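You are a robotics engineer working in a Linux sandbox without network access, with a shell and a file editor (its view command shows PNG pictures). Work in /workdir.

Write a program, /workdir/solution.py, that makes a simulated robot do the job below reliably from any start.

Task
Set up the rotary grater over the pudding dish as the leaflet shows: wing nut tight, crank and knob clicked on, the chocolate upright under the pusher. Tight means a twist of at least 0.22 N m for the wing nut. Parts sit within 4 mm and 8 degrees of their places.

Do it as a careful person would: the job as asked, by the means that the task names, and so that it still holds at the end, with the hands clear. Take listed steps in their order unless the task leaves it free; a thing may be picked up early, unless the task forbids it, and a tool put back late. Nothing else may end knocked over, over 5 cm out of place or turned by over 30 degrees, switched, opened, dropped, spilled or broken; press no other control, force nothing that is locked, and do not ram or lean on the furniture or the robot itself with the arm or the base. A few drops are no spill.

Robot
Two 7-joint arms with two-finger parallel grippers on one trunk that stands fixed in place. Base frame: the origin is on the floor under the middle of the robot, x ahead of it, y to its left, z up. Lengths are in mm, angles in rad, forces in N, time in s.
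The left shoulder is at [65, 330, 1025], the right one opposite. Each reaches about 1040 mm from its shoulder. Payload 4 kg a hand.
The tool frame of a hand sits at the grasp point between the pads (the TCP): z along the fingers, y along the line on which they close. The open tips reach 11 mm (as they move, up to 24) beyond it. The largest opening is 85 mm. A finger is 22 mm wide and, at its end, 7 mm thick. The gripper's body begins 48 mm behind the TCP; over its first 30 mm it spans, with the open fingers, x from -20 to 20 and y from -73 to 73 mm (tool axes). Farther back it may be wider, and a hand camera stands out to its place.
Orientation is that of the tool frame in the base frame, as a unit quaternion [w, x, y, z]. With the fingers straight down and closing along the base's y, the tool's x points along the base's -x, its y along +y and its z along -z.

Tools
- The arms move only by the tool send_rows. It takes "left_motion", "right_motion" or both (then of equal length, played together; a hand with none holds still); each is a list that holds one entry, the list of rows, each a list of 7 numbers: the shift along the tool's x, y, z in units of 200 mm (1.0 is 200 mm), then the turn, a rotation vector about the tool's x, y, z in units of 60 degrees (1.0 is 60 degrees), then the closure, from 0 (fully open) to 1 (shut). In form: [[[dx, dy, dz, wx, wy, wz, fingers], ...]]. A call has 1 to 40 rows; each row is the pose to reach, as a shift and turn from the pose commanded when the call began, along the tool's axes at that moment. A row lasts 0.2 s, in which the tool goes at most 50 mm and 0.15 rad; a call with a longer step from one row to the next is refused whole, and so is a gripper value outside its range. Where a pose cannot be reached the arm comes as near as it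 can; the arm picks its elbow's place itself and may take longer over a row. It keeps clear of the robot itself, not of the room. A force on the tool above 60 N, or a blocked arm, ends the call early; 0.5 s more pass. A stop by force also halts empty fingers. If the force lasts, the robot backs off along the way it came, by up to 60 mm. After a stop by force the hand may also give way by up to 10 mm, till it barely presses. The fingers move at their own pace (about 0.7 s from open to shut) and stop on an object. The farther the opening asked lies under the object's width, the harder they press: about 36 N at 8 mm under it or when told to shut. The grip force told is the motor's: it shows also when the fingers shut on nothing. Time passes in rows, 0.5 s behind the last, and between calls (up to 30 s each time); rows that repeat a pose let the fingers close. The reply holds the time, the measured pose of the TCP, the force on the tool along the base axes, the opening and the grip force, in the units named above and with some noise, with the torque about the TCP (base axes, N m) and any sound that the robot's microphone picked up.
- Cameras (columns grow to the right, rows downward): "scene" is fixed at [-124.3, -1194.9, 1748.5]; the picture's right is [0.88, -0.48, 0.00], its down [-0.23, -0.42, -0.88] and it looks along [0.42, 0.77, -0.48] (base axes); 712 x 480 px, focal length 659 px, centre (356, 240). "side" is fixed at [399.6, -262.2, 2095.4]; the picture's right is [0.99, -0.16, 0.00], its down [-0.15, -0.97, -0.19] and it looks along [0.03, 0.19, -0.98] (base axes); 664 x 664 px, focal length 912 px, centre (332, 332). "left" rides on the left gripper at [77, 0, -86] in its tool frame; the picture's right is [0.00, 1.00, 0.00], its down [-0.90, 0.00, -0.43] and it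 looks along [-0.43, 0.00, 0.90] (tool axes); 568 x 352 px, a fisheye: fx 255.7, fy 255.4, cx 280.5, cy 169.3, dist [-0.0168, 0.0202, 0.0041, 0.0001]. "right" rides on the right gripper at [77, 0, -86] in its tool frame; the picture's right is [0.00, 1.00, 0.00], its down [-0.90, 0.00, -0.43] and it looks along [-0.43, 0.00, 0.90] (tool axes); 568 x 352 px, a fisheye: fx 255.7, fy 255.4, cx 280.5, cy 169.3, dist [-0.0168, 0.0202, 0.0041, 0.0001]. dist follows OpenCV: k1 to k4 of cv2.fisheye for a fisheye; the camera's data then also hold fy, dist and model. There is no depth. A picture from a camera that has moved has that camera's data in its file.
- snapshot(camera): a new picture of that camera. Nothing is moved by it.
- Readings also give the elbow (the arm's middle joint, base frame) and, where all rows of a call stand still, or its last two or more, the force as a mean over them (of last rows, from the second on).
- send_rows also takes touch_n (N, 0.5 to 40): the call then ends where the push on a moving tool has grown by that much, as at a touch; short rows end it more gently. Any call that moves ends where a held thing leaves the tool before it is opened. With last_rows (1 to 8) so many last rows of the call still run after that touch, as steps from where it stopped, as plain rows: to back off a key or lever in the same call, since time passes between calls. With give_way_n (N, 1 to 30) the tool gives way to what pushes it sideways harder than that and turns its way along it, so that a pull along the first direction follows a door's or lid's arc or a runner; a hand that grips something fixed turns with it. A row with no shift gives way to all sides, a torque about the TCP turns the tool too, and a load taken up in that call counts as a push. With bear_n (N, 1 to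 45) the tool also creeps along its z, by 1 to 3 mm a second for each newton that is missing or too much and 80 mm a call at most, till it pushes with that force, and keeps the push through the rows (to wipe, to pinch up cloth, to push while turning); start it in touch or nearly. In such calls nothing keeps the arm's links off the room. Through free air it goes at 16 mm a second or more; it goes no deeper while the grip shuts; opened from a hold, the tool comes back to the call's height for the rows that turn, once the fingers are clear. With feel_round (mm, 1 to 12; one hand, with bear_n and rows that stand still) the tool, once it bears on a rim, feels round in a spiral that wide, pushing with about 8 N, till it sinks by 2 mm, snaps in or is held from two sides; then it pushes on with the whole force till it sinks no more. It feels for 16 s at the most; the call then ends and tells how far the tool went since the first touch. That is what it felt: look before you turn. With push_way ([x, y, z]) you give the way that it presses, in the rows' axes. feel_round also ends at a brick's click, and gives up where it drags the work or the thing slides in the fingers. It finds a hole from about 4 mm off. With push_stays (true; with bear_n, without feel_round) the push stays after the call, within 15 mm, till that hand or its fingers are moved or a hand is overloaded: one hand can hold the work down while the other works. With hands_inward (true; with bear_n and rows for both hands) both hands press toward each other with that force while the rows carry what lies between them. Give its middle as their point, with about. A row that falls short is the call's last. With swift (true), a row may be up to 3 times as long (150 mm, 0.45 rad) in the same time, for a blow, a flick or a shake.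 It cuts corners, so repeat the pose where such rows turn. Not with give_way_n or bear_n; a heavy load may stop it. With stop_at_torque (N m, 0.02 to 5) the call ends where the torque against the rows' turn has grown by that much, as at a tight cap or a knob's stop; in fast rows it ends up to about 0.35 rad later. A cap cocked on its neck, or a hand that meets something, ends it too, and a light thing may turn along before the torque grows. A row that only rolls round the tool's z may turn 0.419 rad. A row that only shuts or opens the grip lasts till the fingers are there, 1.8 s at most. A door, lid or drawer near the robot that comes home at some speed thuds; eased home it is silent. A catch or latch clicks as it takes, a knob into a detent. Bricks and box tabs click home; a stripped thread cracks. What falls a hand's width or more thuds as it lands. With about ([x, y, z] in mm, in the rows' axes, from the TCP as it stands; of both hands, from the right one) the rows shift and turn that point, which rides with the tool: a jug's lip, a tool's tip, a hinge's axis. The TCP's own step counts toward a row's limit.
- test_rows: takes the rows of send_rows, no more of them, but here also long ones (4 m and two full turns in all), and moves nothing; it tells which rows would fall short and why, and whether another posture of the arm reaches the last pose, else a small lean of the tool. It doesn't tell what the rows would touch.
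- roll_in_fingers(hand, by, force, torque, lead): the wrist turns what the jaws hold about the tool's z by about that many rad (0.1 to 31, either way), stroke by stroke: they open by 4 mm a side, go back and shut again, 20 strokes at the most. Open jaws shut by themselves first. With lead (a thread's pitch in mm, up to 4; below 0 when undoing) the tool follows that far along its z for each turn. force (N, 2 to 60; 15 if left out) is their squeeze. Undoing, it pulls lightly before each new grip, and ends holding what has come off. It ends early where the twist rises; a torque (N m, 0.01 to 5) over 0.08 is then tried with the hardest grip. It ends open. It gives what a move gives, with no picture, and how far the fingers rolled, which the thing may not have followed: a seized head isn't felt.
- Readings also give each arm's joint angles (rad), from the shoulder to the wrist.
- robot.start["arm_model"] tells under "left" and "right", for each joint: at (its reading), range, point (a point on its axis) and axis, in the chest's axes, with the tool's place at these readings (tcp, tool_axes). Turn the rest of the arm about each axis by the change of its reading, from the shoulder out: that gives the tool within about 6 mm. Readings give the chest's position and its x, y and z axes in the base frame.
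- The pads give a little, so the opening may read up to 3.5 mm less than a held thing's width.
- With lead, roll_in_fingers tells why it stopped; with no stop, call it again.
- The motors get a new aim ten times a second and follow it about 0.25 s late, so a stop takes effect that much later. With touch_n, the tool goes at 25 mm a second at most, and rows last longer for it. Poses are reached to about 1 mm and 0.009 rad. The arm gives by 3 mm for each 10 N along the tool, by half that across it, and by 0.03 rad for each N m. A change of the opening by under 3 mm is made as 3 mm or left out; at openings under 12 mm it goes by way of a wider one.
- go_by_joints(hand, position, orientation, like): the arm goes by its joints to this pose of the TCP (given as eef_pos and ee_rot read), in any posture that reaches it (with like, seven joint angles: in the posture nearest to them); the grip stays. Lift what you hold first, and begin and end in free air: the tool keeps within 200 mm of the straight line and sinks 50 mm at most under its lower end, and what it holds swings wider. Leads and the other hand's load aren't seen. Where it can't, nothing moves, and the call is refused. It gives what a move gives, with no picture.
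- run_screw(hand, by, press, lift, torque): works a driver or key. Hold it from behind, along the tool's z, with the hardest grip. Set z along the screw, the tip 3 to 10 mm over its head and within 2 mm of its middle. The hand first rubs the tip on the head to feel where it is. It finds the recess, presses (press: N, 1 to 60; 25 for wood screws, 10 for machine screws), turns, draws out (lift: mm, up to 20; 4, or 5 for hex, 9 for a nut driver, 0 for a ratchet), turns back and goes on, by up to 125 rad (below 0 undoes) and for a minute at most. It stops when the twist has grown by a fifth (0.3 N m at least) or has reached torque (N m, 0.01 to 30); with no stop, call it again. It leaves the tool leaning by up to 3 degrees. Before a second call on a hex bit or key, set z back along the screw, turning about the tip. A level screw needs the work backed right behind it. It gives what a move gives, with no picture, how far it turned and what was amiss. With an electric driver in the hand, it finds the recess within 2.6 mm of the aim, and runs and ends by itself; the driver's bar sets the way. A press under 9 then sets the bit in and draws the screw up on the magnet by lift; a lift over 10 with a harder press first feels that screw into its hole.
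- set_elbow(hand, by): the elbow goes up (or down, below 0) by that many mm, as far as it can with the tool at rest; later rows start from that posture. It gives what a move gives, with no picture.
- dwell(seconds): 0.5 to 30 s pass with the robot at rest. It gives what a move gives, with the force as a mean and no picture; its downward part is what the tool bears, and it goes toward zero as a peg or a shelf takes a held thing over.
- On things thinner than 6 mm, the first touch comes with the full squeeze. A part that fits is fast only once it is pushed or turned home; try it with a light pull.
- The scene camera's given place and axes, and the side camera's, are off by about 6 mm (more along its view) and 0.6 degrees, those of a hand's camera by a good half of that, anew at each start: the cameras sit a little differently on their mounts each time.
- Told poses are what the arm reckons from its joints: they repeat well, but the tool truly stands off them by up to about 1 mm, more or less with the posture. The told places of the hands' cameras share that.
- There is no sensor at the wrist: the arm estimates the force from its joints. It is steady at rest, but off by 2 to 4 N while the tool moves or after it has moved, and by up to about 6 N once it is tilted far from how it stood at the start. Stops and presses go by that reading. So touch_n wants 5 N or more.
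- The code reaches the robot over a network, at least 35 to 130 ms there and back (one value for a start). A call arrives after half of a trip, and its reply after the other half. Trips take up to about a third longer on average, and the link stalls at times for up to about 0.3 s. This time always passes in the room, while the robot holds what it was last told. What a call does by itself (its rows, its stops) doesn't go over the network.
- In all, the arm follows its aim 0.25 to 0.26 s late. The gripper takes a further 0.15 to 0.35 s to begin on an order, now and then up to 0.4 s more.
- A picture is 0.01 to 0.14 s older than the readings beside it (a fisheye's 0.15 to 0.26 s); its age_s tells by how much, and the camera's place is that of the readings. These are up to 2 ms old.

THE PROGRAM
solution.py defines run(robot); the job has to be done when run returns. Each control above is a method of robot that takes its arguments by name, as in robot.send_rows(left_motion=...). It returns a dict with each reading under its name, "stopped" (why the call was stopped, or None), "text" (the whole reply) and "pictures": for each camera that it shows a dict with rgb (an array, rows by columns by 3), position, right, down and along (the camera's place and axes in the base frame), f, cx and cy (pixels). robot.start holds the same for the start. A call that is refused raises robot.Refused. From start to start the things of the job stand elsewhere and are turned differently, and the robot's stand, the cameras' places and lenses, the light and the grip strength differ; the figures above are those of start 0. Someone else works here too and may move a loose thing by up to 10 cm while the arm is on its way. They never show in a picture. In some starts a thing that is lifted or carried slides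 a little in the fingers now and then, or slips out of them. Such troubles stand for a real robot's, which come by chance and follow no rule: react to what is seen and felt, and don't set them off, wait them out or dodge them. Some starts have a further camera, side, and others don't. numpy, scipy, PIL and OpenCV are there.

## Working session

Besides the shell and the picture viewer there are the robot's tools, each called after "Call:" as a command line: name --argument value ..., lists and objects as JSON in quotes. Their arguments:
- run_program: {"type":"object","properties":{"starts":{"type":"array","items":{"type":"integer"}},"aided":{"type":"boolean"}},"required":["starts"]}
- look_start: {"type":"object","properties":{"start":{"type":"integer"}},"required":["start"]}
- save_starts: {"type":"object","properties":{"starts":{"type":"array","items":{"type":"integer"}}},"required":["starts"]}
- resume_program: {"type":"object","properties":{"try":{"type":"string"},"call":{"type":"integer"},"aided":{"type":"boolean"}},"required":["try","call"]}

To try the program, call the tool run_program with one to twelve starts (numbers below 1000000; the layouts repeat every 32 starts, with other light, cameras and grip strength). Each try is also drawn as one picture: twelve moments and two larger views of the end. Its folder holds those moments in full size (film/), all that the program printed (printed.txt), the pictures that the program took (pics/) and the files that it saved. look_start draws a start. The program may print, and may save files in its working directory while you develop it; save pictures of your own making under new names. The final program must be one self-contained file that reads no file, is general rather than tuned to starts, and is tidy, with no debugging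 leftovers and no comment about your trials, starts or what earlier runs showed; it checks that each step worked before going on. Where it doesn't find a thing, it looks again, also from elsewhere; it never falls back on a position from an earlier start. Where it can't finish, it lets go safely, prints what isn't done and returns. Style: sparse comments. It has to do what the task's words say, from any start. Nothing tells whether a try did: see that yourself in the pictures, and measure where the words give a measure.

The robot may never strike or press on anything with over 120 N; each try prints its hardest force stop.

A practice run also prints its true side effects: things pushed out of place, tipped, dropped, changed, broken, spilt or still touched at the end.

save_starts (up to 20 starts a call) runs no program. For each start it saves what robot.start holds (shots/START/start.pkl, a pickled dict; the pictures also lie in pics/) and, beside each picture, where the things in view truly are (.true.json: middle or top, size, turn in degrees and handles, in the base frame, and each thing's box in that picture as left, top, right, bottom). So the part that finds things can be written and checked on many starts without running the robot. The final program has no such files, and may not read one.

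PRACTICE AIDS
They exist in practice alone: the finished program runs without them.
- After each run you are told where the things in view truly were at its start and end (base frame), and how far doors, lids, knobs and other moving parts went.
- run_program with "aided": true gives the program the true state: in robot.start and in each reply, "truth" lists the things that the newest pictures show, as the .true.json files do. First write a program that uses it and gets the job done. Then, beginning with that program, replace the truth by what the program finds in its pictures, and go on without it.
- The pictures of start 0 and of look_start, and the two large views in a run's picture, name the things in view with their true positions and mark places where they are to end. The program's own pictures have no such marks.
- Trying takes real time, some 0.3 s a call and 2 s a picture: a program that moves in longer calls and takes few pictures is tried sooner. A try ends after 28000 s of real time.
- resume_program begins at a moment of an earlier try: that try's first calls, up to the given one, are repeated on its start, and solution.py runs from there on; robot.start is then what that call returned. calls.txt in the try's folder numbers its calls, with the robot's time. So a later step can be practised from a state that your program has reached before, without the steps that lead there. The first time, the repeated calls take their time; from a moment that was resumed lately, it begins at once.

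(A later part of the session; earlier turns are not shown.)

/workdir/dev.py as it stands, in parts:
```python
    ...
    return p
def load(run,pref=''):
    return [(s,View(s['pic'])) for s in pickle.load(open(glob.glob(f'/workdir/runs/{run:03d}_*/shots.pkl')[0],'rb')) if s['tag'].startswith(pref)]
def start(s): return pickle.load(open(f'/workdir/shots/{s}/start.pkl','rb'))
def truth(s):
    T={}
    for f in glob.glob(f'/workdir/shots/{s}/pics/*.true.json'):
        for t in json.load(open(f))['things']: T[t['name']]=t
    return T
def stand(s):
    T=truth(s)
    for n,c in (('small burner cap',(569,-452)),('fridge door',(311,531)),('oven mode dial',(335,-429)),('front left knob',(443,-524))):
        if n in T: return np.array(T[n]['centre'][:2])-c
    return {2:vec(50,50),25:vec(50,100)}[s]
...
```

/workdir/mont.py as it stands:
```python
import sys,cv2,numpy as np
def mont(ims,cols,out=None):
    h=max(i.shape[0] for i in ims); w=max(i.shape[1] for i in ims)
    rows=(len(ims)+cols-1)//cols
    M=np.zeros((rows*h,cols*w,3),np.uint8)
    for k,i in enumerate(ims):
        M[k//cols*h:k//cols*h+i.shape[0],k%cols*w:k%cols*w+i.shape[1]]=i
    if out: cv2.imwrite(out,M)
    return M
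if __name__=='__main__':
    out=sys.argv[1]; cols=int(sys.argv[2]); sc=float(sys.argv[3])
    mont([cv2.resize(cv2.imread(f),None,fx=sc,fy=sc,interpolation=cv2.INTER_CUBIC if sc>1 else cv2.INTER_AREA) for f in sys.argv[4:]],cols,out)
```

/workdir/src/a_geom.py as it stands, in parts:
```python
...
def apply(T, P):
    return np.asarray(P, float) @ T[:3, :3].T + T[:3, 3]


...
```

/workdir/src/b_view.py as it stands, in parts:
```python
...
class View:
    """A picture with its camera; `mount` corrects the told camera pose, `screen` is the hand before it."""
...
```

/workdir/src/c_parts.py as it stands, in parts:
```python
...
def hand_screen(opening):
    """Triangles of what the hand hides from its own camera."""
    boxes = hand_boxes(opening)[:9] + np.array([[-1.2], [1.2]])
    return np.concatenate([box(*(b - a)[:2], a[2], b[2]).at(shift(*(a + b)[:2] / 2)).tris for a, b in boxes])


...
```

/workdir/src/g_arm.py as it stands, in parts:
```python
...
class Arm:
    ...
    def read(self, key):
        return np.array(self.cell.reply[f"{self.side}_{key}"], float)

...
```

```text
truly, at the start (base frame, mm): grater base middle [520.0, -47.0, 927.0], turned -88.0 degrees; grater housing middle [450.0, 159.0, 965.0], turned -90.0 degrees; thick washer middle [432.0, 75.0, 904.0], turned 27.0 degrees; pudding dish middle [630.0, 165.0, 918.0], turned -178.0 degrees; grater drum middle [645.0, 59.0, 929.0], turned -102.0 degrees; grater hopper middle [409.0, -179.0, 920.0], turned 169.0 degrees; chocolate chunk middle [669.0, -80.0, 915.0], turned -85.0 degrees; grater pusher middle [626.0, -174.0, 928.0], turned 109.0 degrees; wing nut middle [527.0, -244.0, 909.0], turned -107.0 degrees; grater crank middle [597.0, -247.0, 915.0], turned -140.0 degrees; crank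 knob middle [493.0, -189.0, 918.0], turned -101.0 degrees; small burner cap middle [569.0, -452.0, 931.0], turned -90.0 degrees; small burner crown middle [569.0, -452.0, 923.0], turned -90.0 degrees; pan support middle [569.0, -452.0, 931.0], turned -90.0 degrees; front left knob middle [443.0, -524.0, 921.0], turned to 0.0 degrees (shut 0.0, open 160.0); drum rest middle [645.0, 62.0, 906.0], turned -93.0 degrees
truly, at the end (base frame, mm): grater base middle [520.0, -47.0, 927.0], turned -88.0 degrees; grater housing middle [450.0, 159.0, 965.0], turned -90.0 degrees; thick washer middle [432.0, 75.0, 904.0], turned 27.0 degrees; pudding dish middle [630.0, 165.0, 918.0], turned -178.0 degrees; grater drum middle [645.0, 59.0, 929.0], turned -102.0 degrees; grater hopper middle [409.0, -179.0, 920.0], turned 169.0 degrees; chocolate chunk middle [669.0, -80.0, 915.0], turned -85.0 degrees; grater pusher middle [626.0, -174.0, 928.0], turned 109.0 degrees; wing nut middle [527.0, -244.0, 909.0], turned -107.0 degrees; grater crank middle [597.0, -247.0, 915.0], turned -140.0 degrees; crank knob middle [493.0, -189.0, 918.0], turned -101.0 degrees; drum rest middle [645.0, 62.0, 906.0], turned -93.0 degrees; top left drawer unit drawer middle [578.0, -42.0, 780.0], slid to 0.0 (shut 0.0, open 470.0); grater leaflet middle [808.0, -36.0, 1033.0], turned -89.0 degrees; oven mode dial middle [335.0, -429.0, 808.0], turned to 0.0 degrees (shut 0.0, open 270.0); front left knob middle [443.0, -524.0, 921.0], turned to 0.0 degrees (shut 0.0, open 160.0)
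truly, parts that move: front left knob turns from 0 (shut) to 160 (open) degrees: 0 at the start, 0 to 0 on the way, 0 at the end; fridge door turns from 0 (shut) to 112 (open) degrees: 0 at the start, 0 to 0 on the way, 0 at the end; top left drawer unit drawer slides from 0 (shut) to 470 (open) mm: 0 at the start, 0 to 0 on the way, 0 at the end; oven mode dial turns from 0 (shut) to 270 (open) degrees: 0 at the start, 0 to 0 on the way, 0 at the end
[ 394 -308]
[ 419.8 -207.3 1087.7] [-0.1 -0.  -1. ] [-1.   0.   0.1] 9 7.7
[ 577.8 -169.9 1088.2] [ 0.22 -0.37 -0.9 ] [ 0.45 -0.78  0.43] 22 20.2
[ 561.6  -37.7 1088.7] [ 0.43 -0.   -0.9 ] [ 0.9  -0.    0.43] 27 23.6
[ 568.5   83.7 1088.5] [ 0.22  0.37 -0.9 ] [0.45 0.78 0.43] 33 27.4
[ 443.9   79.4 1088.6] [ 0.01  0.43 -0.9 ] [0.   0.9  0.43] 38 29.8
[ 460.   -65.8 1089. ] [-0.21  0.37 -0.9 ] [-0.45  0.78  0.43] 43 32.6
right [ 496.2   -5.8 1102. ] [ 0.25 -0.44 -0.86] [ 0.44 -0.74  0.51] 58 45.1
right [ 414.7  -47.  1074.7] [ 0.77 -0.   -0.64] [ 0.64 -0.01  0.77] 65 50.1
right [ 519.9 -151.5 1075. ] [-0.    0.77 -0.64] [0.01 0.64 0.77] 77 58.9
  err [ 0.1 -0.4  0. ]
  err [ 0.26 -0.6   0.3 ]
  err [ 0.46 -0.6   0.4 ]
  err [-0.24 -0.45  0.4 ]
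  err [-0.24 -0.05  0.4 ]
  err [ 0.48 -0.39  0.2 ]
  err [ 0.48 -0.69  0.2 ]
  err [-0.18 -0.06  0.3 ]
  err [-0.08 -0.06  0.2 ]
  err [-0.39 -0.6  -0.4 ]
left [ 429.1    5.5 1074.8] [ 0.66 -0.39 -0.64] [ 0.55 -0.32  0.77] 103 79.1
left [ 415.4  -47.  1075.1] [ 0.77 -0.   -0.64] [0.64 0.   0.77] 112 84.6
left [ 415.4  -47.  1075. ] [ 0.77 -0.   -0.64] [0.64 0.   0.77] 114 85.6

start 11: the program ran to its end; ended at 82 s after 49 calls; force stops 0; side effects: none; picture: runs/029_start11/film.png
truly, at the start (base frame, mm): grater base middle [487.0, 20.0, 927.0], turned -89.0 degrees; grater housing middle [392.0, 191.0, 965.0], turned -164.0 degrees; thick washer middle [674.0, 123.0, 904.0], turned -155.0 degrees; pudding dish middle [662.0, 211.0, 918.0], turned -166.0 degrees; grater drum middle [658.0, 40.0, 929.0], turned -64.0 degrees; grater hopper middle [461.0, -177.0, 920.0], turned -97.0 degrees; chocolate chunk middle [559.0, -149.0, 915.0], turned 116.0 degrees; grater pusher middle [642.0, -129.0, 928.0], turned 104.0 degrees; wing nut middle [406.0, -153.0, 909.0], turned 86.0 degrees; grater crank middle [601.0, -199.0, 915.0], turned -178.0 degrees; crank knob middle [585.0, -73.0, 912.0], turned 90.0 degrees; drum rest middle [656.0, 42.0, 906.0], turned -56.0 degrees; small burner cap middle [569.0, -402.0, 931.0], turned -90.0 degrees; small burner crown middle [569.0, -402.0, 923.0], turned -90.0 degrees; pan support middle [569.0, -402.0, 931.0], turned -90.0 degrees
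truly, at the end (base frame, mm): grater base middle [487.0, 20.0, 927.0], turned -89.0 degrees; grater housing middle [392.0, 191.0, 965.0], turned -164.0 degrees; thick washer middle [674.0, 123.0, 904.0], turned -155.0 degrees; pudding dish middle [662.0, 211.0, 918.0], turned -166.0 degrees; grater drum middle [658.0, 40.0, 929.0], turned -64.0 degrees; grater hopper middle [461.0, -177.0, 920.0], turned -97.0 degrees; chocolate chunk middle [559.0, -149.0, 915.0], turned 116.0 degrees; grater pusher middle [642.0, -129.0, 928.0], turned 104.0 degrees; wing nut middle [406.0, -153.0, 909.0], turned 86.0 degrees; grater crank middle [601.0, -199.0, 915.0], turned -178.0 degrees; crank knob middle [585.0, -73.0, 912.0], turned 90.0 degrees; drum rest middle [656.0, 42.0, 906.0], turned -56.0 degrees; top left drawer unit drawer middle [578.0, 8.0, 780.0], slid to 0.0 (shut 0.0, open 470.0); oven mode dial middle [335.0, -379.0, 808.0], turned to 0.0 degrees (shut 0.0, open 270.0); front left knob middle [443.0, -474.0, 921.0], turned to 0.0 degrees (shut 0.0, open 160.0); back left knob middle [443.0, -527.0, 921.0], turned to 0.0 degrees (shut 0.0, open 160.0)
truly, parts that move: fridge door turns from 0 (shut) to 112 (open) degrees: 0 at the start, 0 to 0 on the way, 0 at the end; front left knob turns from 0 (shut) to 160 (open) degrees: 0 at the start, 0 to 0 on the way, 0 at the end; top left drawer unit drawer slides from 0 (shut) to 470 (open) mm: 0 at the start, 0 to 0 on the way, 0 at the end; oven mode dial turns from 0 (shut) to 270 (open) degrees: 0 at the start, 0 to 0 on the way, 0 at the end; back left knob turns from 0 (shut) to 160 (open) degrees: 0 at the start, 0 to 0 on the way, 0 at the end
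[ 396 -266]
[ 422.  -165.5 1088. ] [-0.1  0.  -1. ] [-1.  -0.   0.1] 9 7.9
[ 580.  -128.2 1088.1] [ 0.22 -0.37 -0.9 ] [ 0.45 -0.78  0.43] 23 22.1
[ 563.4    4.4 1089. ] [ 0.43  0.   -0.9 ] [0.9  0.   0.43] 30 25.1
[ 570.   126.  1087.9] [ 0.21  0.37 -0.9 ] [0.46 0.78 0.43] 36 29.2
[ 445.9  121.6 1089.1] [ 0.    0.43 -0.9 ] [-0.    0.9   0.43] 40 31.4
[ 461.8  -24.1 1088.6] [-0.22  0.37 -0.9 ] [-0.45  0.78  0.43] 46 34.3
right [ 382.5   19.6 1075.3] [ 0.77  0.   -0.64] [0.64 0.   0.77] 62 46.4
right [ 382.8   19.8 1075. ] [ 0.77  0.   -0.64] [ 0.64 -0.    0.77] 64 47.3
right [ 487.   -85.  1074.9] [ 0.    0.77 -0.63] [0.   0.63 0.77] 75 56.6
  err [0.1 0.3 0.2]
  err [-0.64  0.2   0.  ]
  err [-0.94  0.3   0.3 ]
  err [0.06 0.45 0.2 ]
  err [-0.24  0.45  0.5 ]
  err [ 0.28  0.51 -0.1 ]
  err [0.28 0.41 0.  ]
  err [-0.28  0.24  0.1 ]
  err [-0.38  0.04  0.  ]
  err [-0.19 -0.1   0.2 ]
left [ 396.3   72.2 1075.1] [ 0.67 -0.39 -0.64] [ 0.55 -0.32  0.77] 98 75.8
left [ 382.    19.6 1074.9] [ 0.77  0.   -0.64] [0.64 0.   0.77] 105 81.2
left [ 382.3   19.8 1075.1] [ 0.77  0.   -0.64] [0.64 0.   0.77] 107 82.2

start 13: the program ran to its end; ended at 86 s after 48 calls; force stops 0; side effects: none; picture: runs/029_start13/film.png
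truly, at the start (base frame, mm): grater base middle [499.0, 18.0, 927.0], turned -90.0 degrees; grater housing middle [474.0, 184.0, 965.0], turned -146.0 degrees; thick washer middle [615.0, 1.0, 904.0], turned 94.0 degrees; pudding dish middle [635.0, 208.0, 918.0], turned -90.0 degrees; grater drum middle [612.0, 106.0, 929.0], turned -103.0 degrees; grater hopper middle [558.0, -125.0, 920.0], turned 176.0 degrees; chocolate chunk middle [681.0, 135.0, 915.0], turned 13.0 degrees; grater pusher middle [656.0, -119.0, 928.0], turned 114.0 degrees; wing nut middle [557.0, 223.0, 909.0], turned -97.0 degrees; grater crank middle [464.0, -190.0, 915.0], turned 90.0 degrees; crank knob middle [513.0, -209.0, 912.0], turned 137.0 degrees; fridge door middle [311.0, 581.0, 1262.0], turned to 0.0 degrees (shut 0.0, open 112.0); small burner cap middle [569.0, -402.0, 931.0], turned -90.0 degrees; small burner crown middle [569.0, -402.0, 923.0], turned -90.0 degrees; pan support middle [569.0, -402.0, 931.0], turned -90.0 degrees; front left knob middle [443.0, -474.0, 921.0], turned to 0.0 degrees (shut 0.0, open 160.0)
truly, at the end (base frame, mm): grater base middle [499.0, 18.0, 927.0], turned -90.0 degrees; grater housing middle [474.0, 184.0, 965.0], turned -146.0 degrees; thick washer middle [615.0, 1.0, 904.0], turned 94.0 degrees; pudding dish middle [635.0, 208.0, 918.0], turned -90.0 degrees; grater drum middle [612.0, 106.0, 929.0], turned -103.0 degrees; grater hopper middle [558.0, -125.0, 920.0], turned 176.0 degrees; chocolate chunk middle [681.0, 135.0, 915.0], turned 13.0 degrees; grater pusher middle [656.0, -119.0, 928.0], turned 114.0 degrees; wing nut middle [557.0, 223.0, 909.0], turned -97.0 degrees; grater crank middle [464.0, -190.0, 915.0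], turned 90.0 degrees; crank knob middle [513.0, -209.0, 912.0], turned 137.0 degrees; drum rest middle [612.0, 109.0, 906.0], turned -95.0 degrees; top left drawer unit drawer middle [578.0, 8.0, 780.0], slid to 0.0 (shut 0.0, open 470.0); oven mode dial middle [335.0, -379.0, 808.0], turned to 0.0 degrees (shut 0.0, open 270.0); front left knob middle [443.0, -474.0, 921.0], turned to 0.0 degrees (shut 0.0, open 160.0); grater leaflet middle [828.0, 14.0, 1033.0], turned -89.0 degrees
truly, parts that move: fridge door turns from 0 (shut) to 112 (open) degrees: 0 at the start, 0 to 0 on the way, 0 at the end; front left knob turns from 0 (shut) to 160 (open) degrees: 0 at the start, 0 to 0 on the way, 0 at the end; top left drawer unit drawer slides from 0 (shut) to 470 (open) mm: 0 at the start, 0 to 0 on the way, 0 at the end; oven mode dial turns from 0 (shut) to 270 (open) degrees: 0 at the start, 0 to 0 on the way, 0 at the end; back left knob turns from 0 (shut) to 160 (open) degrees: 0 at the start, 0 to 0 on the way, 0 at the end
[ 392 -260]
[ 417.8 -160.4 1088.2] [-0.1   0.01 -1.  ] [-1.  -0.   0.1] 15 12.7
[ 575.6 -121.9 1088.3] [ 0.21 -0.37 -0.9 ] [ 0.46 -0.78  0.43] 30 26.8
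[ 559.8    9.8 1088.6] [ 0.43 -0.   -0.9 ] [0.9  0.   0.43] 37 29.6
[ 566.2  131.4 1088.1] [ 0.22  0.37 -0.9 ] [0.45 0.78 0.43] 42 33.5
[ 441.8  127.3 1089.2] [ 0.    0.43 -0.9 ] [0.   0.9  0.43] 45 35.5
[ 457.8  -18.1 1088.6] [-0.21  0.38 -0.9 ] [-0.45  0.78  0.43] 50 38.4
right [ 394.1   17.4 1075.2] [ 0.77  0.   -0.64] [0.64 0.   0.77] 64 49.7
right [ 394.4   17.7 1075.2] [ 0.77  0.   -0.64] [ 0.64 -0.    0.77] 67 50.6
right [ 499.3  -86.7 1075.1] [ 0.    0.77 -0.64] [-0.01  0.64  0.77] 79 59.9
  err [-0.5  0.2  0.3]
  err [-0.34 -0.5  -0.5 ]
  err [-0.34 -0.7   0.  ]
  err [-0.34  0.05 -0.1 ]
  err [-0.74 -0.15  0.2 ]
  err [ 0.28 -0.19  0.2 ]
  err [-0.02 -0.29 -0.5 ]
  err [-0.18  0.34 -0.1 ]
  err [-0.28  0.14  0.1 ]
  err [-0.09  0.1  -0.1 ]
left [ 408.1   70.2 1074.6] [ 0.67 -0.39 -0.63] [ 0.55 -0.32  0.77] 98 79.3
left [ 394.4   17.8 1075.1] [ 0.77 -0.   -0.64] [ 0.64 -0.    0.77] 104 84.5
left [ 394.6   17.9 1075.3] [ 0.77 -0.01 -0.64] [ 0.64 -0.    0.77] 106 85.4

start 18: the program crashed; ended at 52 s after 27 calls; force stops 0; side effects: none; picture: runs/029_start18/film.png
truly, at the start (base frame, mm): grater base middle [599.0, -82.0, 927.0], turned -90.0 degrees; grater housing middle [548.0, 92.0, 965.0], turned -133.0 degrees; thick washer middle [723.0, -146.0, 904.0], turned -3.0 degrees; pudding dish middle [768.0, 111.0, 918.0], turned 82.0 degrees; grater drum middle [670.0, 77.0, 929.0], turned -96.0 degrees; grater hopper middle [732.0, -301.0, 920.0], turned 74.0 degrees; chocolate chunk middle [784.0, -232.0, 915.0], turned 59.0 degrees; grater pusher middle [488.0, -278.0, 928.0], turned -106.0 degrees; wing nut middle [585.0, -218.0, 909.0], turned 154.0 degrees; grater crank middle [658.0, -290.0, 915.0], turned 64.0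 degrees; crank knob middle [637.0, -225.0, 912.0], turned 176.0 degrees; fridge door middle [411.0, 481.0, 1262.0], turned to 0.0 degrees (shut 0.0, open 112.0); oven mode dial middle [435.0, -479.0, 808.0], turned to 0.0 degrees (shut 0.0, open 270.0)
truly, at the end (base frame, mm): grater base middle [599.0, -82.0, 927.0], turned -90.0 degrees; grater housing middle [548.0, 92.0, 965.0], turned -133.0 degrees; thick washer middle [723.0, -146.0, 904.0], turned -3.0 degrees; pudding dish middle [768.0, 111.0, 918.0], turned 82.0 degrees; grater drum middle [670.0, 77.0, 929.0], turned -96.0 degrees; grater hopper middle [732.0, -301.0, 920.0], turned 74.0 degrees; chocolate chunk middle [784.0, -232.0, 915.0], turned 59.0 degrees; grater pusher middle [488.0, -278.0, 928.0], turned -106.0 degrees; wing nut middle [585.0, -218.0, 909.0], turned 154.0 degrees; grater crank middle [658.0, -290.0, 915.0], turned 64.0 degrees; crank knob middle [637.0, -225.0, 912.0], turned 176.0 degrees; fridge door middle [411.0, 481.0, 1262.0], turned to 0.0 degrees (shut 0.0, open 112.0)
truly, parts that move: fridge door turns from 0 (shut) to 112 (open) degrees: 0 at the start, 0 to 0 on the way, 0 at the end; oven mode dial turns from 0 (shut) to 270 (open) degrees: 0 at the start, 0 to 0 on the way, 0 at the end; front left knob turns from 0 (shut) to 160 (open) degrees: 0 at the start, 0 to 0 on the way, 0 at the end; top left drawer unit drawer slides from 0 (shut) to 470 (open) mm: 0 at the start, 0 to 0 on the way, 0 at the end
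[ 496 -360]
[ 521.8 -259.8 1088.1] [-0.1  0.  -1. ] [-1.   0.   0.1] 18 14.1
[ 680.1 -222.1 1088.1] [ 0.22 -0.38 -0.9 ] [ 0.45 -0.78  0.43] 36 27.0
[ 663.6  -90.4 1088.9] [ 0.43  0.   -0.9 ] [0.9  0.   0.43] 41 30.6
[ 670.5   31.9 1088.5] [ 0.21  0.37 -0.91] [0.45 0.79 0.43] 46 34.1
[ 545.9   28.1 1089.1] [ 0.    0.43 -0.9 ] [0.   0.9  0.43] 50 36.7
[ 562.4 -118.1 1088.4] [-0.22  0.37 -0.9 ] [-0.45  0.78  0.43] 56 41.3
Traceback (most recent call last):
  File "solution.py", line 1088, in run
    c.look_at(a,vec(*b),yaw,down,290); print(a.side,a.T[:3,3],a.T[:3,2],a.T[:3,0],round(time.time()-t),c.reply['clock'])
    ~~~~~~~~~^^^^^^^^^^^^^^^^^^^^^^^^
  File "solution.py", line 1067, in look_at
    self.travel(arm, T, posture)
    ~~~~~~~~~~~^^^^^^^^^^^^^^^^^
  File "solution.py", line 1040, in travel
    arm.hop(q)
    ~~~~~~~^^^
  File "solution.py", line 773, in hop
    return self.hop(q, T, splits - 1)
           ~~~~~~~~^^^^^^^^^^^^^^^^^^
  File "solution.py", line 772, in hop
    self.hop(self.q + 0.45 * (q - self.q), None, splits - 1)
    ~~~~~~~~^^^^^^^^^^^^^^^^^^^^^^^^^^^^^^^^^^^^^^^^^^^^^^^^
  File "solution.py", line 773, in hop
    return self.hop(q, T, splits - 1)
           ~~~~~~~~^^^^^^^^^^^^^^^^^^
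  File "solution.py", line 771, in hop
    raise Trouble(f"the {self.side} arm refused a move") from None
<run_path>.Trouble: the right arm refused a move

start 23: the program ran to its end; ended at 78 s after 49 calls; force stops 0; side effects: none; picture: runs/029_start23/film.png
truly, at the start (base frame, mm): grater base middle [508.0, 0.0, 927.0], turned 96.0 degrees; grater housing middle [435.0, 185.0, 965.0], turned -140.0 degrees; thick washer middle [409.0, -72.0, 904.0], turned 84.0 degrees; pudding dish middle [550.0, 188.0, 918.0], turned 4.0 degrees; grater drum middle [645.0, 112.0, 929.0], turned -96.0 degrees; grater hopper middle [666.0, 11.0, 920.0], turned -126.0 degrees; chocolate chunk middle [387.0, -145.0, 915.0], turned -50.0 degrees; grater pusher middle [661.0, -212.0, 928.0], turned 54.0 degrees; wing nut middle [643.0, -90.0, 909.0], turned 75.0 degrees; grater crank middle [573.0, -185.0, 915.0], turned -102.0 degrees; crank knob middle [449.0, -135.0, 912.0], turned 8.0 degrees; small burner cap middle [569.0, -402.0, 931.0], turned -90.0 degrees; small burner crown middle [569.0, -402.0, 923.0], turned -90.0 degrees; pan support middle [569.0, -402.0, 931.0], turned -90.0 degrees; front left knob middle [443.0, -474.0, 921.0], turned to 0.0 degrees (shut 0.0, open 160.0); drum rest middle [645.0, 115.0, 906.0], turned -88.0 degrees
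truly, at the end (base frame, mm): grater base middle [508.0, 0.0, 927.0], turned 96.0 degrees; grater housing middle [435.0, 185.0, 965.0], turned -140.0 degrees; thick washer middle [409.0, -72.0, 904.0], turned 84.0 degrees; pudding dish middle [550.0, 188.0, 918.0], turned 4.0 degrees; grater drum middle [645.0, 112.0, 929.0], turned -96.0 degrees; grater hopper middle [666.0, 11.0, 920.0], turned -126.0 degrees; chocolate chunk middle [387.0, -145.0, 915.0], turned -50.0 degrees; grater pusher middle [661.0, -212.0, 928.0], turned 54.0 degrees; wing nut middle [643.0, -90.0, 909.0], turned 75.0 degrees; grater crank middle [573.0, -185.0, 915.0], turned -102.0 degrees; crank knob middle [449.0, -135.0, 912.0], turned 8.0 degrees; drum rest middle [645.0, 115.0, 906.0], turned -88.0 degrees; top left drawer unit drawer middle [578.0, 8.0, 780.0], slid to 0.0 (shut 0.0, open 470.0); oven mode dial middle [335.0, -379.0, 808.0], turned to 0.0 degrees (shut 0.0, open 270.0); front left knob middle [443.0, -474.0, 921.0], turned to 0.0 degrees (shut 0.0, open 160.0); grater leaflet middle [816.0, 18.0, 1033.0], turned -90.0 degrees
truly, parts that move: front left knob turns from 0 (shut) to 160 (open) degrees: 0 at the start, 0 to 0 on the way, 0 at the end; back left knob turns from 0 (shut) to 160 (open) degrees: 0 at the start, 0 to 0 on the way, 0 at the end; fridge door turns from 0 (shut) to 112 (open) degrees: 0 at the start, 0 to 0 on the way, 0 at the end; top left drawer unit drawer slides from 0 (shut) to 470 (open) mm: 0 at the start, 0 to 0 on the way, 0 at the end; oven mode dial turns from 0 (shut) to 270 (open) degrees: 0 at the start, 0 to 0 on the way, 0 at the end
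[ 396 -264]
[ 421.6 -163.7 1088.3] [-0.1 -0.  -1. ] [-1.  -0.   0.1] 9 8.7
[ 580. -126. 1088.] [ 0.22 -0.37 -0.9 ] [ 0.45 -0.78  0.43] 24 20.9
[ 564.     6.1 1088.5] [ 0.43  0.   -0.9 ] [ 0.9  -0.    0.43] 29 24.2
[ 569.9  128.6 1088.6] [ 0.21  0.37 -0.9 ] [0.45 0.78 0.43] 36 27.9
[ 446.2  123.8 1089. ] [ 0.    0.43 -0.9 ] [-0.    0.9   0.43] 41 30.2
[ 462.1  -22.2 1088.6] [-0.21  0.37 -0.9 ] [-0.45  0.78  0.43] 45 33.3
right [ 402.7    0.1 1075.6] [ 0.77  0.   -0.64] [0.64 0.   0.77] 60 43.8
right [ 403.1    0.1 1075.7] [ 0.77  0.   -0.64] [0.64 0.   0.77] 63 44.7
right [ 508.3 -104.6 1074.7] [ 0.    0.77 -0.63] [0.   0.63 0.77] 77 52.8
  err [-0.1  0.3  0.3]
  err [-0.14 -0.5   0.5 ]
  err [-0.14 -0.5   0.8 ]
  err [-0.34 -0.25  0.4 ]
  err [-0.64 -0.15  1.  ]
  err [-0.22 -0.19  0.2 ]
  err [-0.12 -0.49  0.8 ]
  err [ 0.22 -0.26  1.3 ]
  err [-0.18 -0.06  0.1 ]
  err [-0.29 -0.2   0.4 ]
left [ 417.5   52.8 1074.9] [ 0.67 -0.39 -0.63] [ 0.55 -0.32  0.77] 100 72.2
left [ 403.2    0.2 1075. ] [ 0.77  0.   -0.64] [0.64 0.   0.77] 106 77.5
left [ 403.4    0.2 1075.2] [ 0.77  0.   -0.64] [0.64 0.   0.77] 110 78.4

start 26: the program ran to its end; ended at 90 s after 51 calls; force stops 0; side effects: none; picture: runs/029_start26/film.png
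truly, at the start (base frame, mm): grater base middle [473.0, 69.0, 927.0], turned -4.0 degrees; grater housing middle [481.0, 236.0, 965.0], turned -121.0 degrees; thick washer middle [380.0, -110.0, 904.0], turned 118.0 degrees; pudding dish middle [659.0, 254.0, 918.0], turned 155.0 degrees; grater drum middle [660.0, 92.0, 929.0], turned -124.0 degrees; grater hopper middle [661.0, -19.0, 920.0], turned -113.0 degrees; chocolate chunk middle [567.0, -39.0, 915.0], turned 96.0 degrees; grater pusher middle [651.0, -148.0, 928.0], turned -18.0 degrees; wing nut middle [574.0, 207.0, 909.0], turned -165.0 degrees; grater crank middle [436.0, -164.0, 915.0], turned -171.0 degrees; crank knob middle [586.0, -103.0, 912.0], turned 5.0 degrees; small burner cap middle [569.0, -352.0, 931.0], turned -90.0 degrees; small burner crown middle [569.0, -352.0, 923.0], turned -90.0 degrees; pan support middle [569.0, -352.0, 931.0], turned -90.0 degrees; front left knob middle [443.0, -424.0, 921.0], turned to 0.0 degrees (shut 0.0, open 160.0); back left knob middle [443.0, -477.0, 921.0], turned to 0.0 degrees (shut 0.0, open 160.0)
truly, at the end (base frame, mm): grater base middle [473.0, 69.0, 927.0], turned -4.0 degrees; grater housing middle [481.0, 236.0, 965.0], turned -121.0 degrees; thick washer middle [380.0, -110.0, 904.0], turned 118.0 degrees; pudding dish middle [659.0, 254.0, 918.0], turned 155.0 degrees; grater drum middle [660.0, 92.0, 929.0], turned -124.0 degrees; grater hopper middle [661.0, -19.0, 920.0], turned -113.0 degrees; chocolate chunk middle [567.0, -39.0, 915.0], turned 96.0 degrees; grater pusher middle [651.0, -148.0, 928.0], turned -18.0 degrees; wing nut middle [574.0, 207.0, 909.0], turned -165.0 degrees; grater crank middle [436.0, -164.0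, 915.0], turned -171.0 degrees; crank knob middle [586.0, -103.0, 912.0], turned 5.0 degrees; drum rest middle [662.0, 95.0, 906.0], turned -115.0 degrees; top left drawer unit drawer middle [578.0, 58.0, 780.0], slid to 0.0 (shut 0.0, open 470.0); grater leaflet middle [823.0, 73.0, 1033.0], turned -90.0 degrees; oven mode dial middle [335.0, -329.0, 808.0], turned to 0.0 degrees (shut 0.0, open 270.0); front left knob middle [443.0, -424.0, 921.0], turned to 0.0 degrees (shut 0.0, open 160.0)
truly, parts that move: front left knob turns from 0 (shut) to 160 (open) degrees: 0 at the start, 0 to 0 on the way, 0 at the end; back left knob turns from 0 (shut) to 160 (open) degrees: 0 at the start, 0 to 0 on the way, 0 at the end; oven mode dial turns from 0 (shut) to 270 (open) degrees: 0 at the start, 0 to 0 on the way, 0 at the end; top left drawer unit drawer slides from 0 (shut) to 470 (open) mm: 0 at the start, 0 to 0 on the way, 0 at the end; fridge door turns from 0 (shut) to 112 (open) degrees: 0 at the start, 0 to 0 on the way, 0 at the end
[ 396 -212]
[ 422.4 -111.9 1087.5] [-0.1  0.  -1. ] [-1.   0.   0.1] 8 7.0
[ 579.5  -73.9 1087.7] [ 0.21 -0.37 -0.9 ] [ 0.45 -0.78  0.43] 24 21.2
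[ 563.    58.7 1088.1] [ 0.43  0.   -0.9 ] [0.9  0.   0.43] 28 24.5
[ 569.8  179.9 1087.8] [ 0.22  0.37 -0.9 ] [0.45 0.78 0.43] 34 28.5
[ 446.2  175.6 1089. ] [ 0.    0.43 -0.9 ] [-0.    0.9   0.43] 39 30.7
[ 462.    30.1 1088.8] [-0.21  0.37 -0.9 ] [-0.45  0.78  0.43] 44 33.6
right [ 367.8   68.8 1075.1] [ 0.77  0.   -0.64] [ 0.64 -0.    0.77] 61 46.5
right [ 368.1   69.1 1074.7] [ 0.77  0.   -0.64] [ 0.64 -0.    0.77] 64 47.5
right [ 473.1  -36.2 1075.4] [-0.    0.77 -0.64] [0.   0.64 0.77] 79 58.1
  err [ 0.   0.2 -0.1]
  err [ 0.06  0.8  -1.  ]
  err [ 0.16  0.4  -0.3 ]
  err [-0.44  0.95 -0.3 ]
  err [-0.64  0.95 -0.3 ]
  err [-0.02  0.81  0.1 ]
  err [ 0.08  0.91 -0.4 ]
  err [0.22 0.14 0.  ]
  err [-0.18  0.14 -0.1 ]
  err [-0.09  0.4  -0.3 ]
left [ 368.2   68.5 1074.7] [ 0.77  0.   -0.64] [ 0.64 -0.    0.77] 103 80.6
left [ 368.2   68.7 1074.7] [ 0.77  0.   -0.64] [ 0.64 -0.    0.77] 106 81.6
left [ 448.6   27.  1101.9] [ 0.26  0.44 -0.86] [0.43 0.75 0.51] 118 89.7

start 28: the program ran to its end; ended at 92 s after 53 calls; force stops 0; side effects: none; picture: runs/029_start28/film.png
truly, at the start (base frame, mm): grater base middle [561.0, 77.0, 927.0], turned -86.0 degrees; grater housing middle [496.0, 238.0, 965.0], turned 115.0 degrees; thick washer middle [704.0, -37.0, 904.0], turned 29.0 degrees; pudding dish middle [663.0, 259.0, 918.0], turned 172.0 degrees; grater drum middle [697.0, 154.0, 929.0], turned -106.0 degrees; grater hopper middle [579.0, -90.0, 920.0], turned 74.0 degrees; chocolate chunk middle [595.0, -167.0, 915.0], turned -31.0 degrees; grater pusher middle [672.0, 41.0, 928.0], turned -100.0 degrees; wing nut middle [591.0, 244.0, 909.0], turned -177.0 degrees; grater crank middle [465.0, -119.0, 915.0], turned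 -156.0 degrees; crank knob middle [449.0, 3.0, 912.0], turned 102.0 degrees; fridge door middle [361.0, 631.0, 1262.0], turned to 0.0 degrees (shut 0.0, open 112.0); small burner cap middle [619.0, -352.0, 931.0], turned -90.0 degrees; small burner crown middle [619.0, -352.0, 923.0], turned -90.0 degrees; pan support middle [619.0, -352.0, 931.0], turned -90.0 degrees; front left knob middle [493.0, -424.0, 921.0], turned to 0.0 degrees (shut 0.0, open 160.0)
truly, at the end (base frame, mm): grater base middle [561.0, 77.0, 927.0], turned -86.0 degrees; grater housing middle [496.0, 238.0, 965.0], turned 115.0 degrees; thick washer middle [704.0, -37.0, 904.0], turned 29.0 degrees; pudding dish middle [663.0, 259.0, 918.0], turned 172.0 degrees; grater drum middle [697.0, 154.0, 929.0], turned -106.0 degrees; grater hopper middle [579.0, -90.0, 920.0], turned 74.0 degrees; chocolate chunk middle [595.0, -167.0, 915.0], turned -31.0 degrees; grater pusher middle [672.0, 41.0, 928.0], turned -100.0 degrees; wing nut middle [591.0, 244.0, 909.0], turned -177.0 degrees; grater crank middle [465.0, -119.0, 915.0], turned -156.0 degrees; crank knob middle [449.0, 3.0, 912.0], turned 102.0 degrees; drum rest middle [697.0, 157.0, 906.0], turned -98.0 degrees; top left drawer unit drawer middle [628.0, 58.0, 780.0], slid to 0.0 (shut 0.0, open 470.0); grater leaflet middle [856.0, 29.0, 1033.0], turned -92.0 degrees; small burner cap middle [619.0, -352.0, 931.0], turned -90.0 degrees; small burner crown middle [619.0, -352.0, 923.0], turned -90.0 degrees
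truly, parts that move: fridge door turns from 0 (shut) to 112 (open) degrees: 0 at the start, 0 to 0 on the way, 0 at the end; front left knob turns from 0 (shut) to 160 (open) degrees: 0 at the start, 0 to 0 on the way, 0 at the end; oven mode dial turns from 0 (shut) to 270 (open) degrees: 0 at the start, 0 to 0 on the way, 0 at the end; top left drawer unit drawer slides from 0 (shut) to 470 (open) mm: 0 at the start, 0 to 0 on the way, 0 at the end; second left drawer unit drawer slides from 0 (shut) to 470 (open) mm: 0 at the start, 0 to 0 on the way, 0 at the end; back left knob turns from 0 (shut) to 160 (open) degrees: 0 at the start, 0 to 0 on the way, 0 at the end
[ 444 -210]
[ 469.5 -109.7 1088.1] [-0.1 -0.  -1. ] [-1.   0.   0.1] 16 12.7
[ 627.8  -71.9 1088.4] [ 0.21 -0.37 -0.9 ] [ 0.45 -0.78  0.43] 32 26.4
[ 611.4   59.9 1089.1] [ 0.43 -0.   -0.9 ] [0.9  0.   0.43] 38 29.4
[ 617.8  182.6 1088.4] [ 0.22  0.37 -0.9 ] [0.45 0.78 0.43] 44 34.4
[ 494.   177.7 1088.5] [ 0.    0.43 -0.9 ] [0.   0.9  0.43] 47 36.8
[ 509.8   31.7 1088.9] [-0.21  0.37 -0.9 ] [-0.45  0.78  0.43] 51 39.3
right [ 455.7   77.1 1076.1] [ 0.77  0.01 -0.64] [ 0.64 -0.    0.77] 62 51.7
right [ 456.    77.2 1075.7] [ 0.77  0.   -0.64] [ 0.64 -0.    0.77] 64 52.6
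right [ 561.3  -27.7 1075. ] [ 0.    0.77 -0.64] [0.   0.64 0.77] 73 61.5
  err [0.1 0.2 0.3]
  err [-0.84  0.3  -0.3 ]
  err [-0.84  0.1   0.2 ]
  err [-0.14 -0.45 -0.1 ]
  err [-0.24 -0.55 -0.3 ]
  err [-0.32 -0.49  0.2 ]
  err [-0.32 -0.39  0.5 ]
  err [-0.18  0.04 -0.1 ]
  err [-0.38  0.34 -0.2 ]
  err [0.01 0.1  0.1 ]
left [ 470.6  129.4 1074.8] [ 0.67 -0.39 -0.64] [ 0.55 -0.32  0.77] 90 80.9
left [ 456.7   77.1 1074.7] [ 0.77  0.   -0.63] [0.63 0.   0.77] 95 85.6
left [ 508.9  -13.4 1074.7] [ 0.39  0.67 -0.63] [0.32 0.55 0.77] 102 92.1

start 29: the program ran to its end; ended at 87 s after 49 calls; force stops 0; side effects: none; picture: runs/029_start29/film.png
truly, at the start (base frame, mm): grater base middle [476.0, -101.0, 927.0], turned -75.0 degrees; grater housing middle [400.0, 78.0, 965.0], turned -15.0 degrees; thick washer middle [519.0, 104.0, 904.0], turned 51.0 degrees; pudding dish middle [629.0, 111.0, 918.0], turned -87.0 degrees; grater drum middle [624.0, -38.0, 929.0], turned -127.0 degrees; grater hopper middle [618.0, -276.0, 920.0], turned 116.0 degrees; chocolate chunk middle [529.0, 42.0, 915.0], turned 142.0 degrees; grater pusher middle [695.0, -328.0, 928.0], turned 38.0 degrees; wing nut middle [478.0, -266.0, 909.0], turned -42.0 degrees; grater crank middle [555.0, -323.0, 915.0], turned 99.0 degrees; crank knob middle [610.0, -131.0, 912.0], turned -61.0 degrees; fridge door middle [311.0, 481.0, 1262.0], turned to 0.0 degrees (shut 0.0, open 112.0)
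truly, at the end (base frame, mm): grater base middle [476.0, -101.0, 927.0], turned -75.0 degrees; grater housing middle [400.0, 78.0, 965.0], turned -15.0 degrees; thick washer middle [519.0, 104.0, 904.0], turned 51.0 degrees; pudding dish middle [629.0, 111.0, 918.0], turned -87.0 degrees; grater drum middle [624.0, -38.0, 929.0], turned -127.0 degrees; grater hopper middle [618.0, -276.0, 920.0], turned 116.0 degrees; chocolate chunk middle [529.0, 42.0, 915.0], turned 142.0 degrees; grater pusher middle [695.0, -328.0, 928.0], turned 38.0 degrees; wing nut middle [478.0, -266.0, 909.0], turned -42.0 degrees; grater crank middle [555.0, -323.0, 915.0], turned 99.0 degrees; crank knob middle [610.0, -131.0, 912.0], turned -61.0 degrees; drum rest middle [625.0, -35.0, 906.0], turned -119.0 degrees; top left drawer unit drawer middle [578.0, -92.0, 780.0], slid to 0.0 (shut 0.0, open 470.0); oven mode dial middle [335.0, -479.0, 808.0], turned to 0.0 degrees (shut 0.0, open 270.0); grater leaflet middle [816.0, -82.0, 1033.0], turned -90.0 degrees
truly, parts that move: fridge door turns from 0 (shut) to 112 (open) degrees: 0 at the start, 0 to 0 on the way, 0 at the end; front left knob turns from 0 (shut) to 160 (open) degrees: 0 at the start, 0 to 0 on the way, 0 at the end; top left drawer unit drawer slides from 0 (shut) to 470 (open) mm: 0 at the start, 0 to 0 on the way, 0 at the end; oven mode dial turns from 0 (shut) to 270 (open) degrees: 0 at the start, 0 to 0 on the way, 0 at the end
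[ 396 -358]
[ 422.2 -258.1 1087.8] [-0.1  0.  -1. ] [-1.   0.   0.1] 10 8.0
[ 596.  -215.6 1088.7] [-0.   -0.43 -0.9 ] [ 0.   -0.9   0.43] 27 22.6
[ 564.   -88.3 1088.8] [ 0.43 -0.   -0.9 ] [ 0.9  -0.    0.43] 34 27.0
[ 569.6   33.9 1088.5] [ 0.22  0.37 -0.9 ] [0.45 0.78 0.43] 40 31.3
[ 445.6   29.5 1088.9] [ 0.    0.43 -0.9 ] [0.   0.9  0.43] 44 33.5
[ 474.3 -103.9 1088.6] [-0.37  0.22 -0.9 ] [-0.78  0.45  0.43] 51 37.2
right [ 384.9  -48.6 1074.8] [ 0.67 -0.38 -0.63] [ 0.55 -0.32  0.77] 72 51.3
right [ 371.2 -100.9 1074.9] [ 0.77 -0.   -0.64] [ 0.64 -0.    0.77] 76 53.9
right [ 476.1 -205.8 1074.8] [ 0.    0.77 -0.64] [0.   0.64 0.77] 89 64.2
  err [ 0.  -0.1  0.6]
  err [-0.14  0.8   0.3 ]
  err [-0.24  0.8   0.5 ]
  err [-0.04  0.35  0.3 ]
  err [-0.34  0.35  0.6 ]
  err [0.48 0.11 0.5 ]
  err [0.58 0.11 0.4 ]
  err [ 0.42 -0.16  0.  ]
  err [0.02 0.04 0.2 ]
  err [0.01 0.1  0.7 ]
left [ 385.7  -48.5 1075. ] [ 0.67 -0.39 -0.64] [ 0.55 -0.32  0.77] 108 84.9
left [ 385.5  -48.6 1075.1] [ 0.67 -0.39 -0.64] [ 0.55 -0.32  0.77] 111 85.9
left [ 385.5  -48.6 1075.1] [ 0.67 -0.39 -0.64] [ 0.55 -0.32  0.77] 114 86.9

start 3: the program ran to its end; ended at 92 s after 54 calls; force stops 0; side effects: none; picture: runs/029_start3/film.png
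truly, at the start (base frame, mm): grater base middle [511.0, 71.0, 927.0], turned -95.0 degrees; grater housing middle [558.0, 249.0, 965.0], turned 77.0 degrees; thick washer middle [494.0, -75.0, 904.0], turned -10.0 degrees; pudding dish middle [696.0, 243.0, 918.0], turned -88.0 degrees; grater drum middle [704.0, 143.0, 929.0], turned -98.0 degrees; grater hopper middle [637.0, -33.0, 920.0], turned 56.0 degrees; chocolate chunk middle [448.0, -97.0, 915.0], turned 61.0 degrees; grater pusher middle [723.0, -151.0, 928.0], turned -176.0 degrees; wing nut middle [524.0, -131.0, 909.0], turned 62.0 degrees; grater crank middle [596.0, -131.0, 915.0], turned -107.0 degrees; crank knob middle [619.0, 75.0, 912.0], turned 142.0 degrees; small burner cap middle [619.0, -352.0, 931.0], turned -90.0 degrees; front left knob middle [493.0, -424.0, 921.0], turned to 0.0 degrees (shut 0.0, open 160.0); small burner crown middle [619.0, -352.0, 923.0], turned -90.0 degrees; pan support middle [619.0, -352.0, 931.0], turned -90.0 degrees; oven mode dial middle [385.0, -329.0, 808.0], turned to 0.0 degrees (shut 0.0, open 270.0)
truly, at the end (base frame, mm): grater base middle [511.0, 71.0, 927.0], turned -95.0 degrees; grater housing middle [558.0, 249.0, 965.0], turned 77.0 degrees; thick washer middle [494.0, -75.0, 904.0], turned -10.0 degrees; pudding dish middle [696.0, 243.0, 918.0], turned -88.0 degrees; grater drum middle [704.0, 143.0, 929.0], turned -98.0 degrees; grater hopper middle [637.0, -33.0, 920.0], turned 56.0 degrees; chocolate chunk middle [448.0, -97.0, 915.0], turned 61.0 degrees; grater pusher middle [723.0, -151.0, 928.0], turned -176.0 degrees; wing nut middle [524.0, -131.0, 909.0], turned 62.0 degrees; grater crank middle [596.0, -131.0, 915.0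], turned -107.0 degrees; crank knob middle [619.0, 75.0, 912.0], turned 142.0 degrees; drum rest middle [704.0, 146.0, 906.0], turned -90.0 degrees; top left drawer unit drawer middle [628.0, 58.0, 780.0], slid to 0.0 (shut 0.0, open 470.0); small burner cap middle [619.0, -352.0, 931.0], turned -90.0 degrees; small burner crown middle [619.0, -352.0, 923.0], turned -90.0 degrees; pan support middle [619.0, -352.0, 931.0], turned -90.0 degrees
truly, parts that move: front left knob turns from 0 (shut) to 160 (open) degrees: 0 at the start, 0 to 0 on the way, 0 at the end; oven mode dial turns from 0 (shut) to 270 (open) degrees: 0 at the start, 0 to 0 on the way, 0 at the end; top left drawer unit drawer slides from 0 (shut) to 470 (open) mm: 0 at the start, 0 to 0 on the way, 0 at the end; fridge door turns from 0 (shut) to 112 (open) degrees: 0 at the start, 0 to 0 on the way, 0 at the end; back left knob turns from 0 (shut) to 160 (open) degrees: 0 at the start, 0 to 0 on the way, 0 at the end
[ 448 -224]
[ 473.7 -123.3 1087.7] [-0.1 -0.  -1. ] [-1.   0.   0.1] 9 7.8
[ 631.7  -85.8 1088.1] [ 0.22 -0.37 -0.9 ] [ 0.45 -0.78  0.43] 27 21.9
[ 615.4   45.5 1088.7] [ 0.43  0.   -0.9 ] [0.9  0.   0.43] 33 25.0
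[ 621.8  167.9 1088.1] [ 0.22  0.37 -0.9 ] [0.45 0.78 0.43] 40 29.3
[ 497.9  164.1 1088.8] [ 0.    0.43 -0.9 ] [0.   0.9  0.43] 44 31.9
[ 514.3   18.  1088.8] [-0.21  0.37 -0.9 ] [-0.45  0.78  0.43] 48 34.7
right [ 406.4   71.2 1075.2] [ 0.77  0.   -0.64] [0.64 0.   0.77] 62 48.2
right [ 406.3   71.2 1075.3] [ 0.77  0.   -0.64] [0.64 0.   0.77] 64 49.2
right [ 510.7  -33.9 1075.5] [-0.    0.77 -0.63] [0.   0.63 0.77] 75 58.5
  err [ 0.   0.1 -0.1]
  err [-0.34  0.2  -0.2 ]
  err [ 0.16  0.2  -0.2 ]
  err [ 0.06  0.55 -0.1 ]
  err [ 0.16  0.55 -0.2 ]
  err [ 0.78  0.41 -1.  ]
  err [ 0.48  0.51 -0.8 ]
  err [-0.28  0.04 -0.5 ]
  err [-0.08  0.14  0.1 ]
  err [-0.29  0.2   0.  ]
left [ 420.2  123.8 1075.2] [ 0.67 -0.39 -0.64] [ 0.55 -0.32  0.77] 93 78.5
left [ 406.3   70.7 1074.9] [ 0.77  0.   -0.63] [0.63 0.   0.77] 99 83.8
left [ 458.5  -20.3 1074.6] [ 0.39  0.67 -0.64] [0.32 0.55 0.77] 107 91.8
```

```bash
cd /workdir; tail -4 runs/029_start18/calls.txt; ls -l --time-style=full-iso runs/029_start*/printed.txt | awk '{print $7,$9}'; cat > v/t8.py <<'E'
from dev import *
S=load(sys.argv[1]); print([f"{i}:{s['tag']}" for i,(s,v) in enumerate(S)])
ims=[cv2.resize(v.pic['rgb'][...,::-1],None,fx=0.85,fy=0.85,interpolation=cv2.INTER_AREA) for s,v in S]
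mont([ims[int(i)] for i in sys.argv[2:]] or ims[:12],3,'v/a.png')
E
python - <<'E'
s=open('/workdir/dev.py').read()
a=s.index('def load('); b=s.index('def start(')
s=s[:a]+'''def load(run,pref=''):
    run=str(run); d=glob.glob(f'/workdir/runs/{int(run.split(":")[0]):03d}_start{run.split(":")[1] if ":" in run else "*"}')[0]
    if glob.glob(d+'/shots.pkl'): S=pickle.load(open(d+'/shots.pkl','rb'))
    else:
        S=[]
        with open(d+'/log.pkl','rb') as f:
            while f.peek(1): S.append(pickle.load(f))
    def mk(s):
        c=s['cam']
        return View(s['pic'],s.get('mount'),apply(s[c],hand_screen(s['op'][c=='right'])) if c in('left','right') else None)
    return [(s,mk(s)) for s in S if s['tag'].startswith(pref)]
'''+s[b:]
open('/workdir/dev.py','w').write(s)
E
./py v/t8.py 29:13
```

```text
20 46.4 s go_by_joints
21 48.5 s go_by_joints
22 50.5 s go_by_joints
23 51.9 s go_by_joints
15:18:52.451190946 runs/029_start0/printed.txt
15:18:44.795190667 runs/029_start11/printed.txt
15:18:49.011190821 runs/029_start13/printed.txt
15:18:54.343191016 runs/029_start18/printed.txt
15:18:45.131190679 runs/029_start2/printed.txt
15:18:14.371189555 runs/029_start23/printed.txt
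15:18:25.975189979 runs/029_start26/printed.txt
15:19:28.571192267 runs/029_start28/printed.txt
15:18:21.827189827 runs/029_start29/printed.txt
15:19:34.535192485 runs/029_start3/printed.txt
15:19:33.571192449 runs/029_start6/printed.txt
15:18:22.547189853 runs/029_start9/printed.txt
['0:s', '1:s', '2:s', '3:s', '4:s', '5:s', '6:s', '7:s', '8:s', '9:s', '10:s', '11:s']
```

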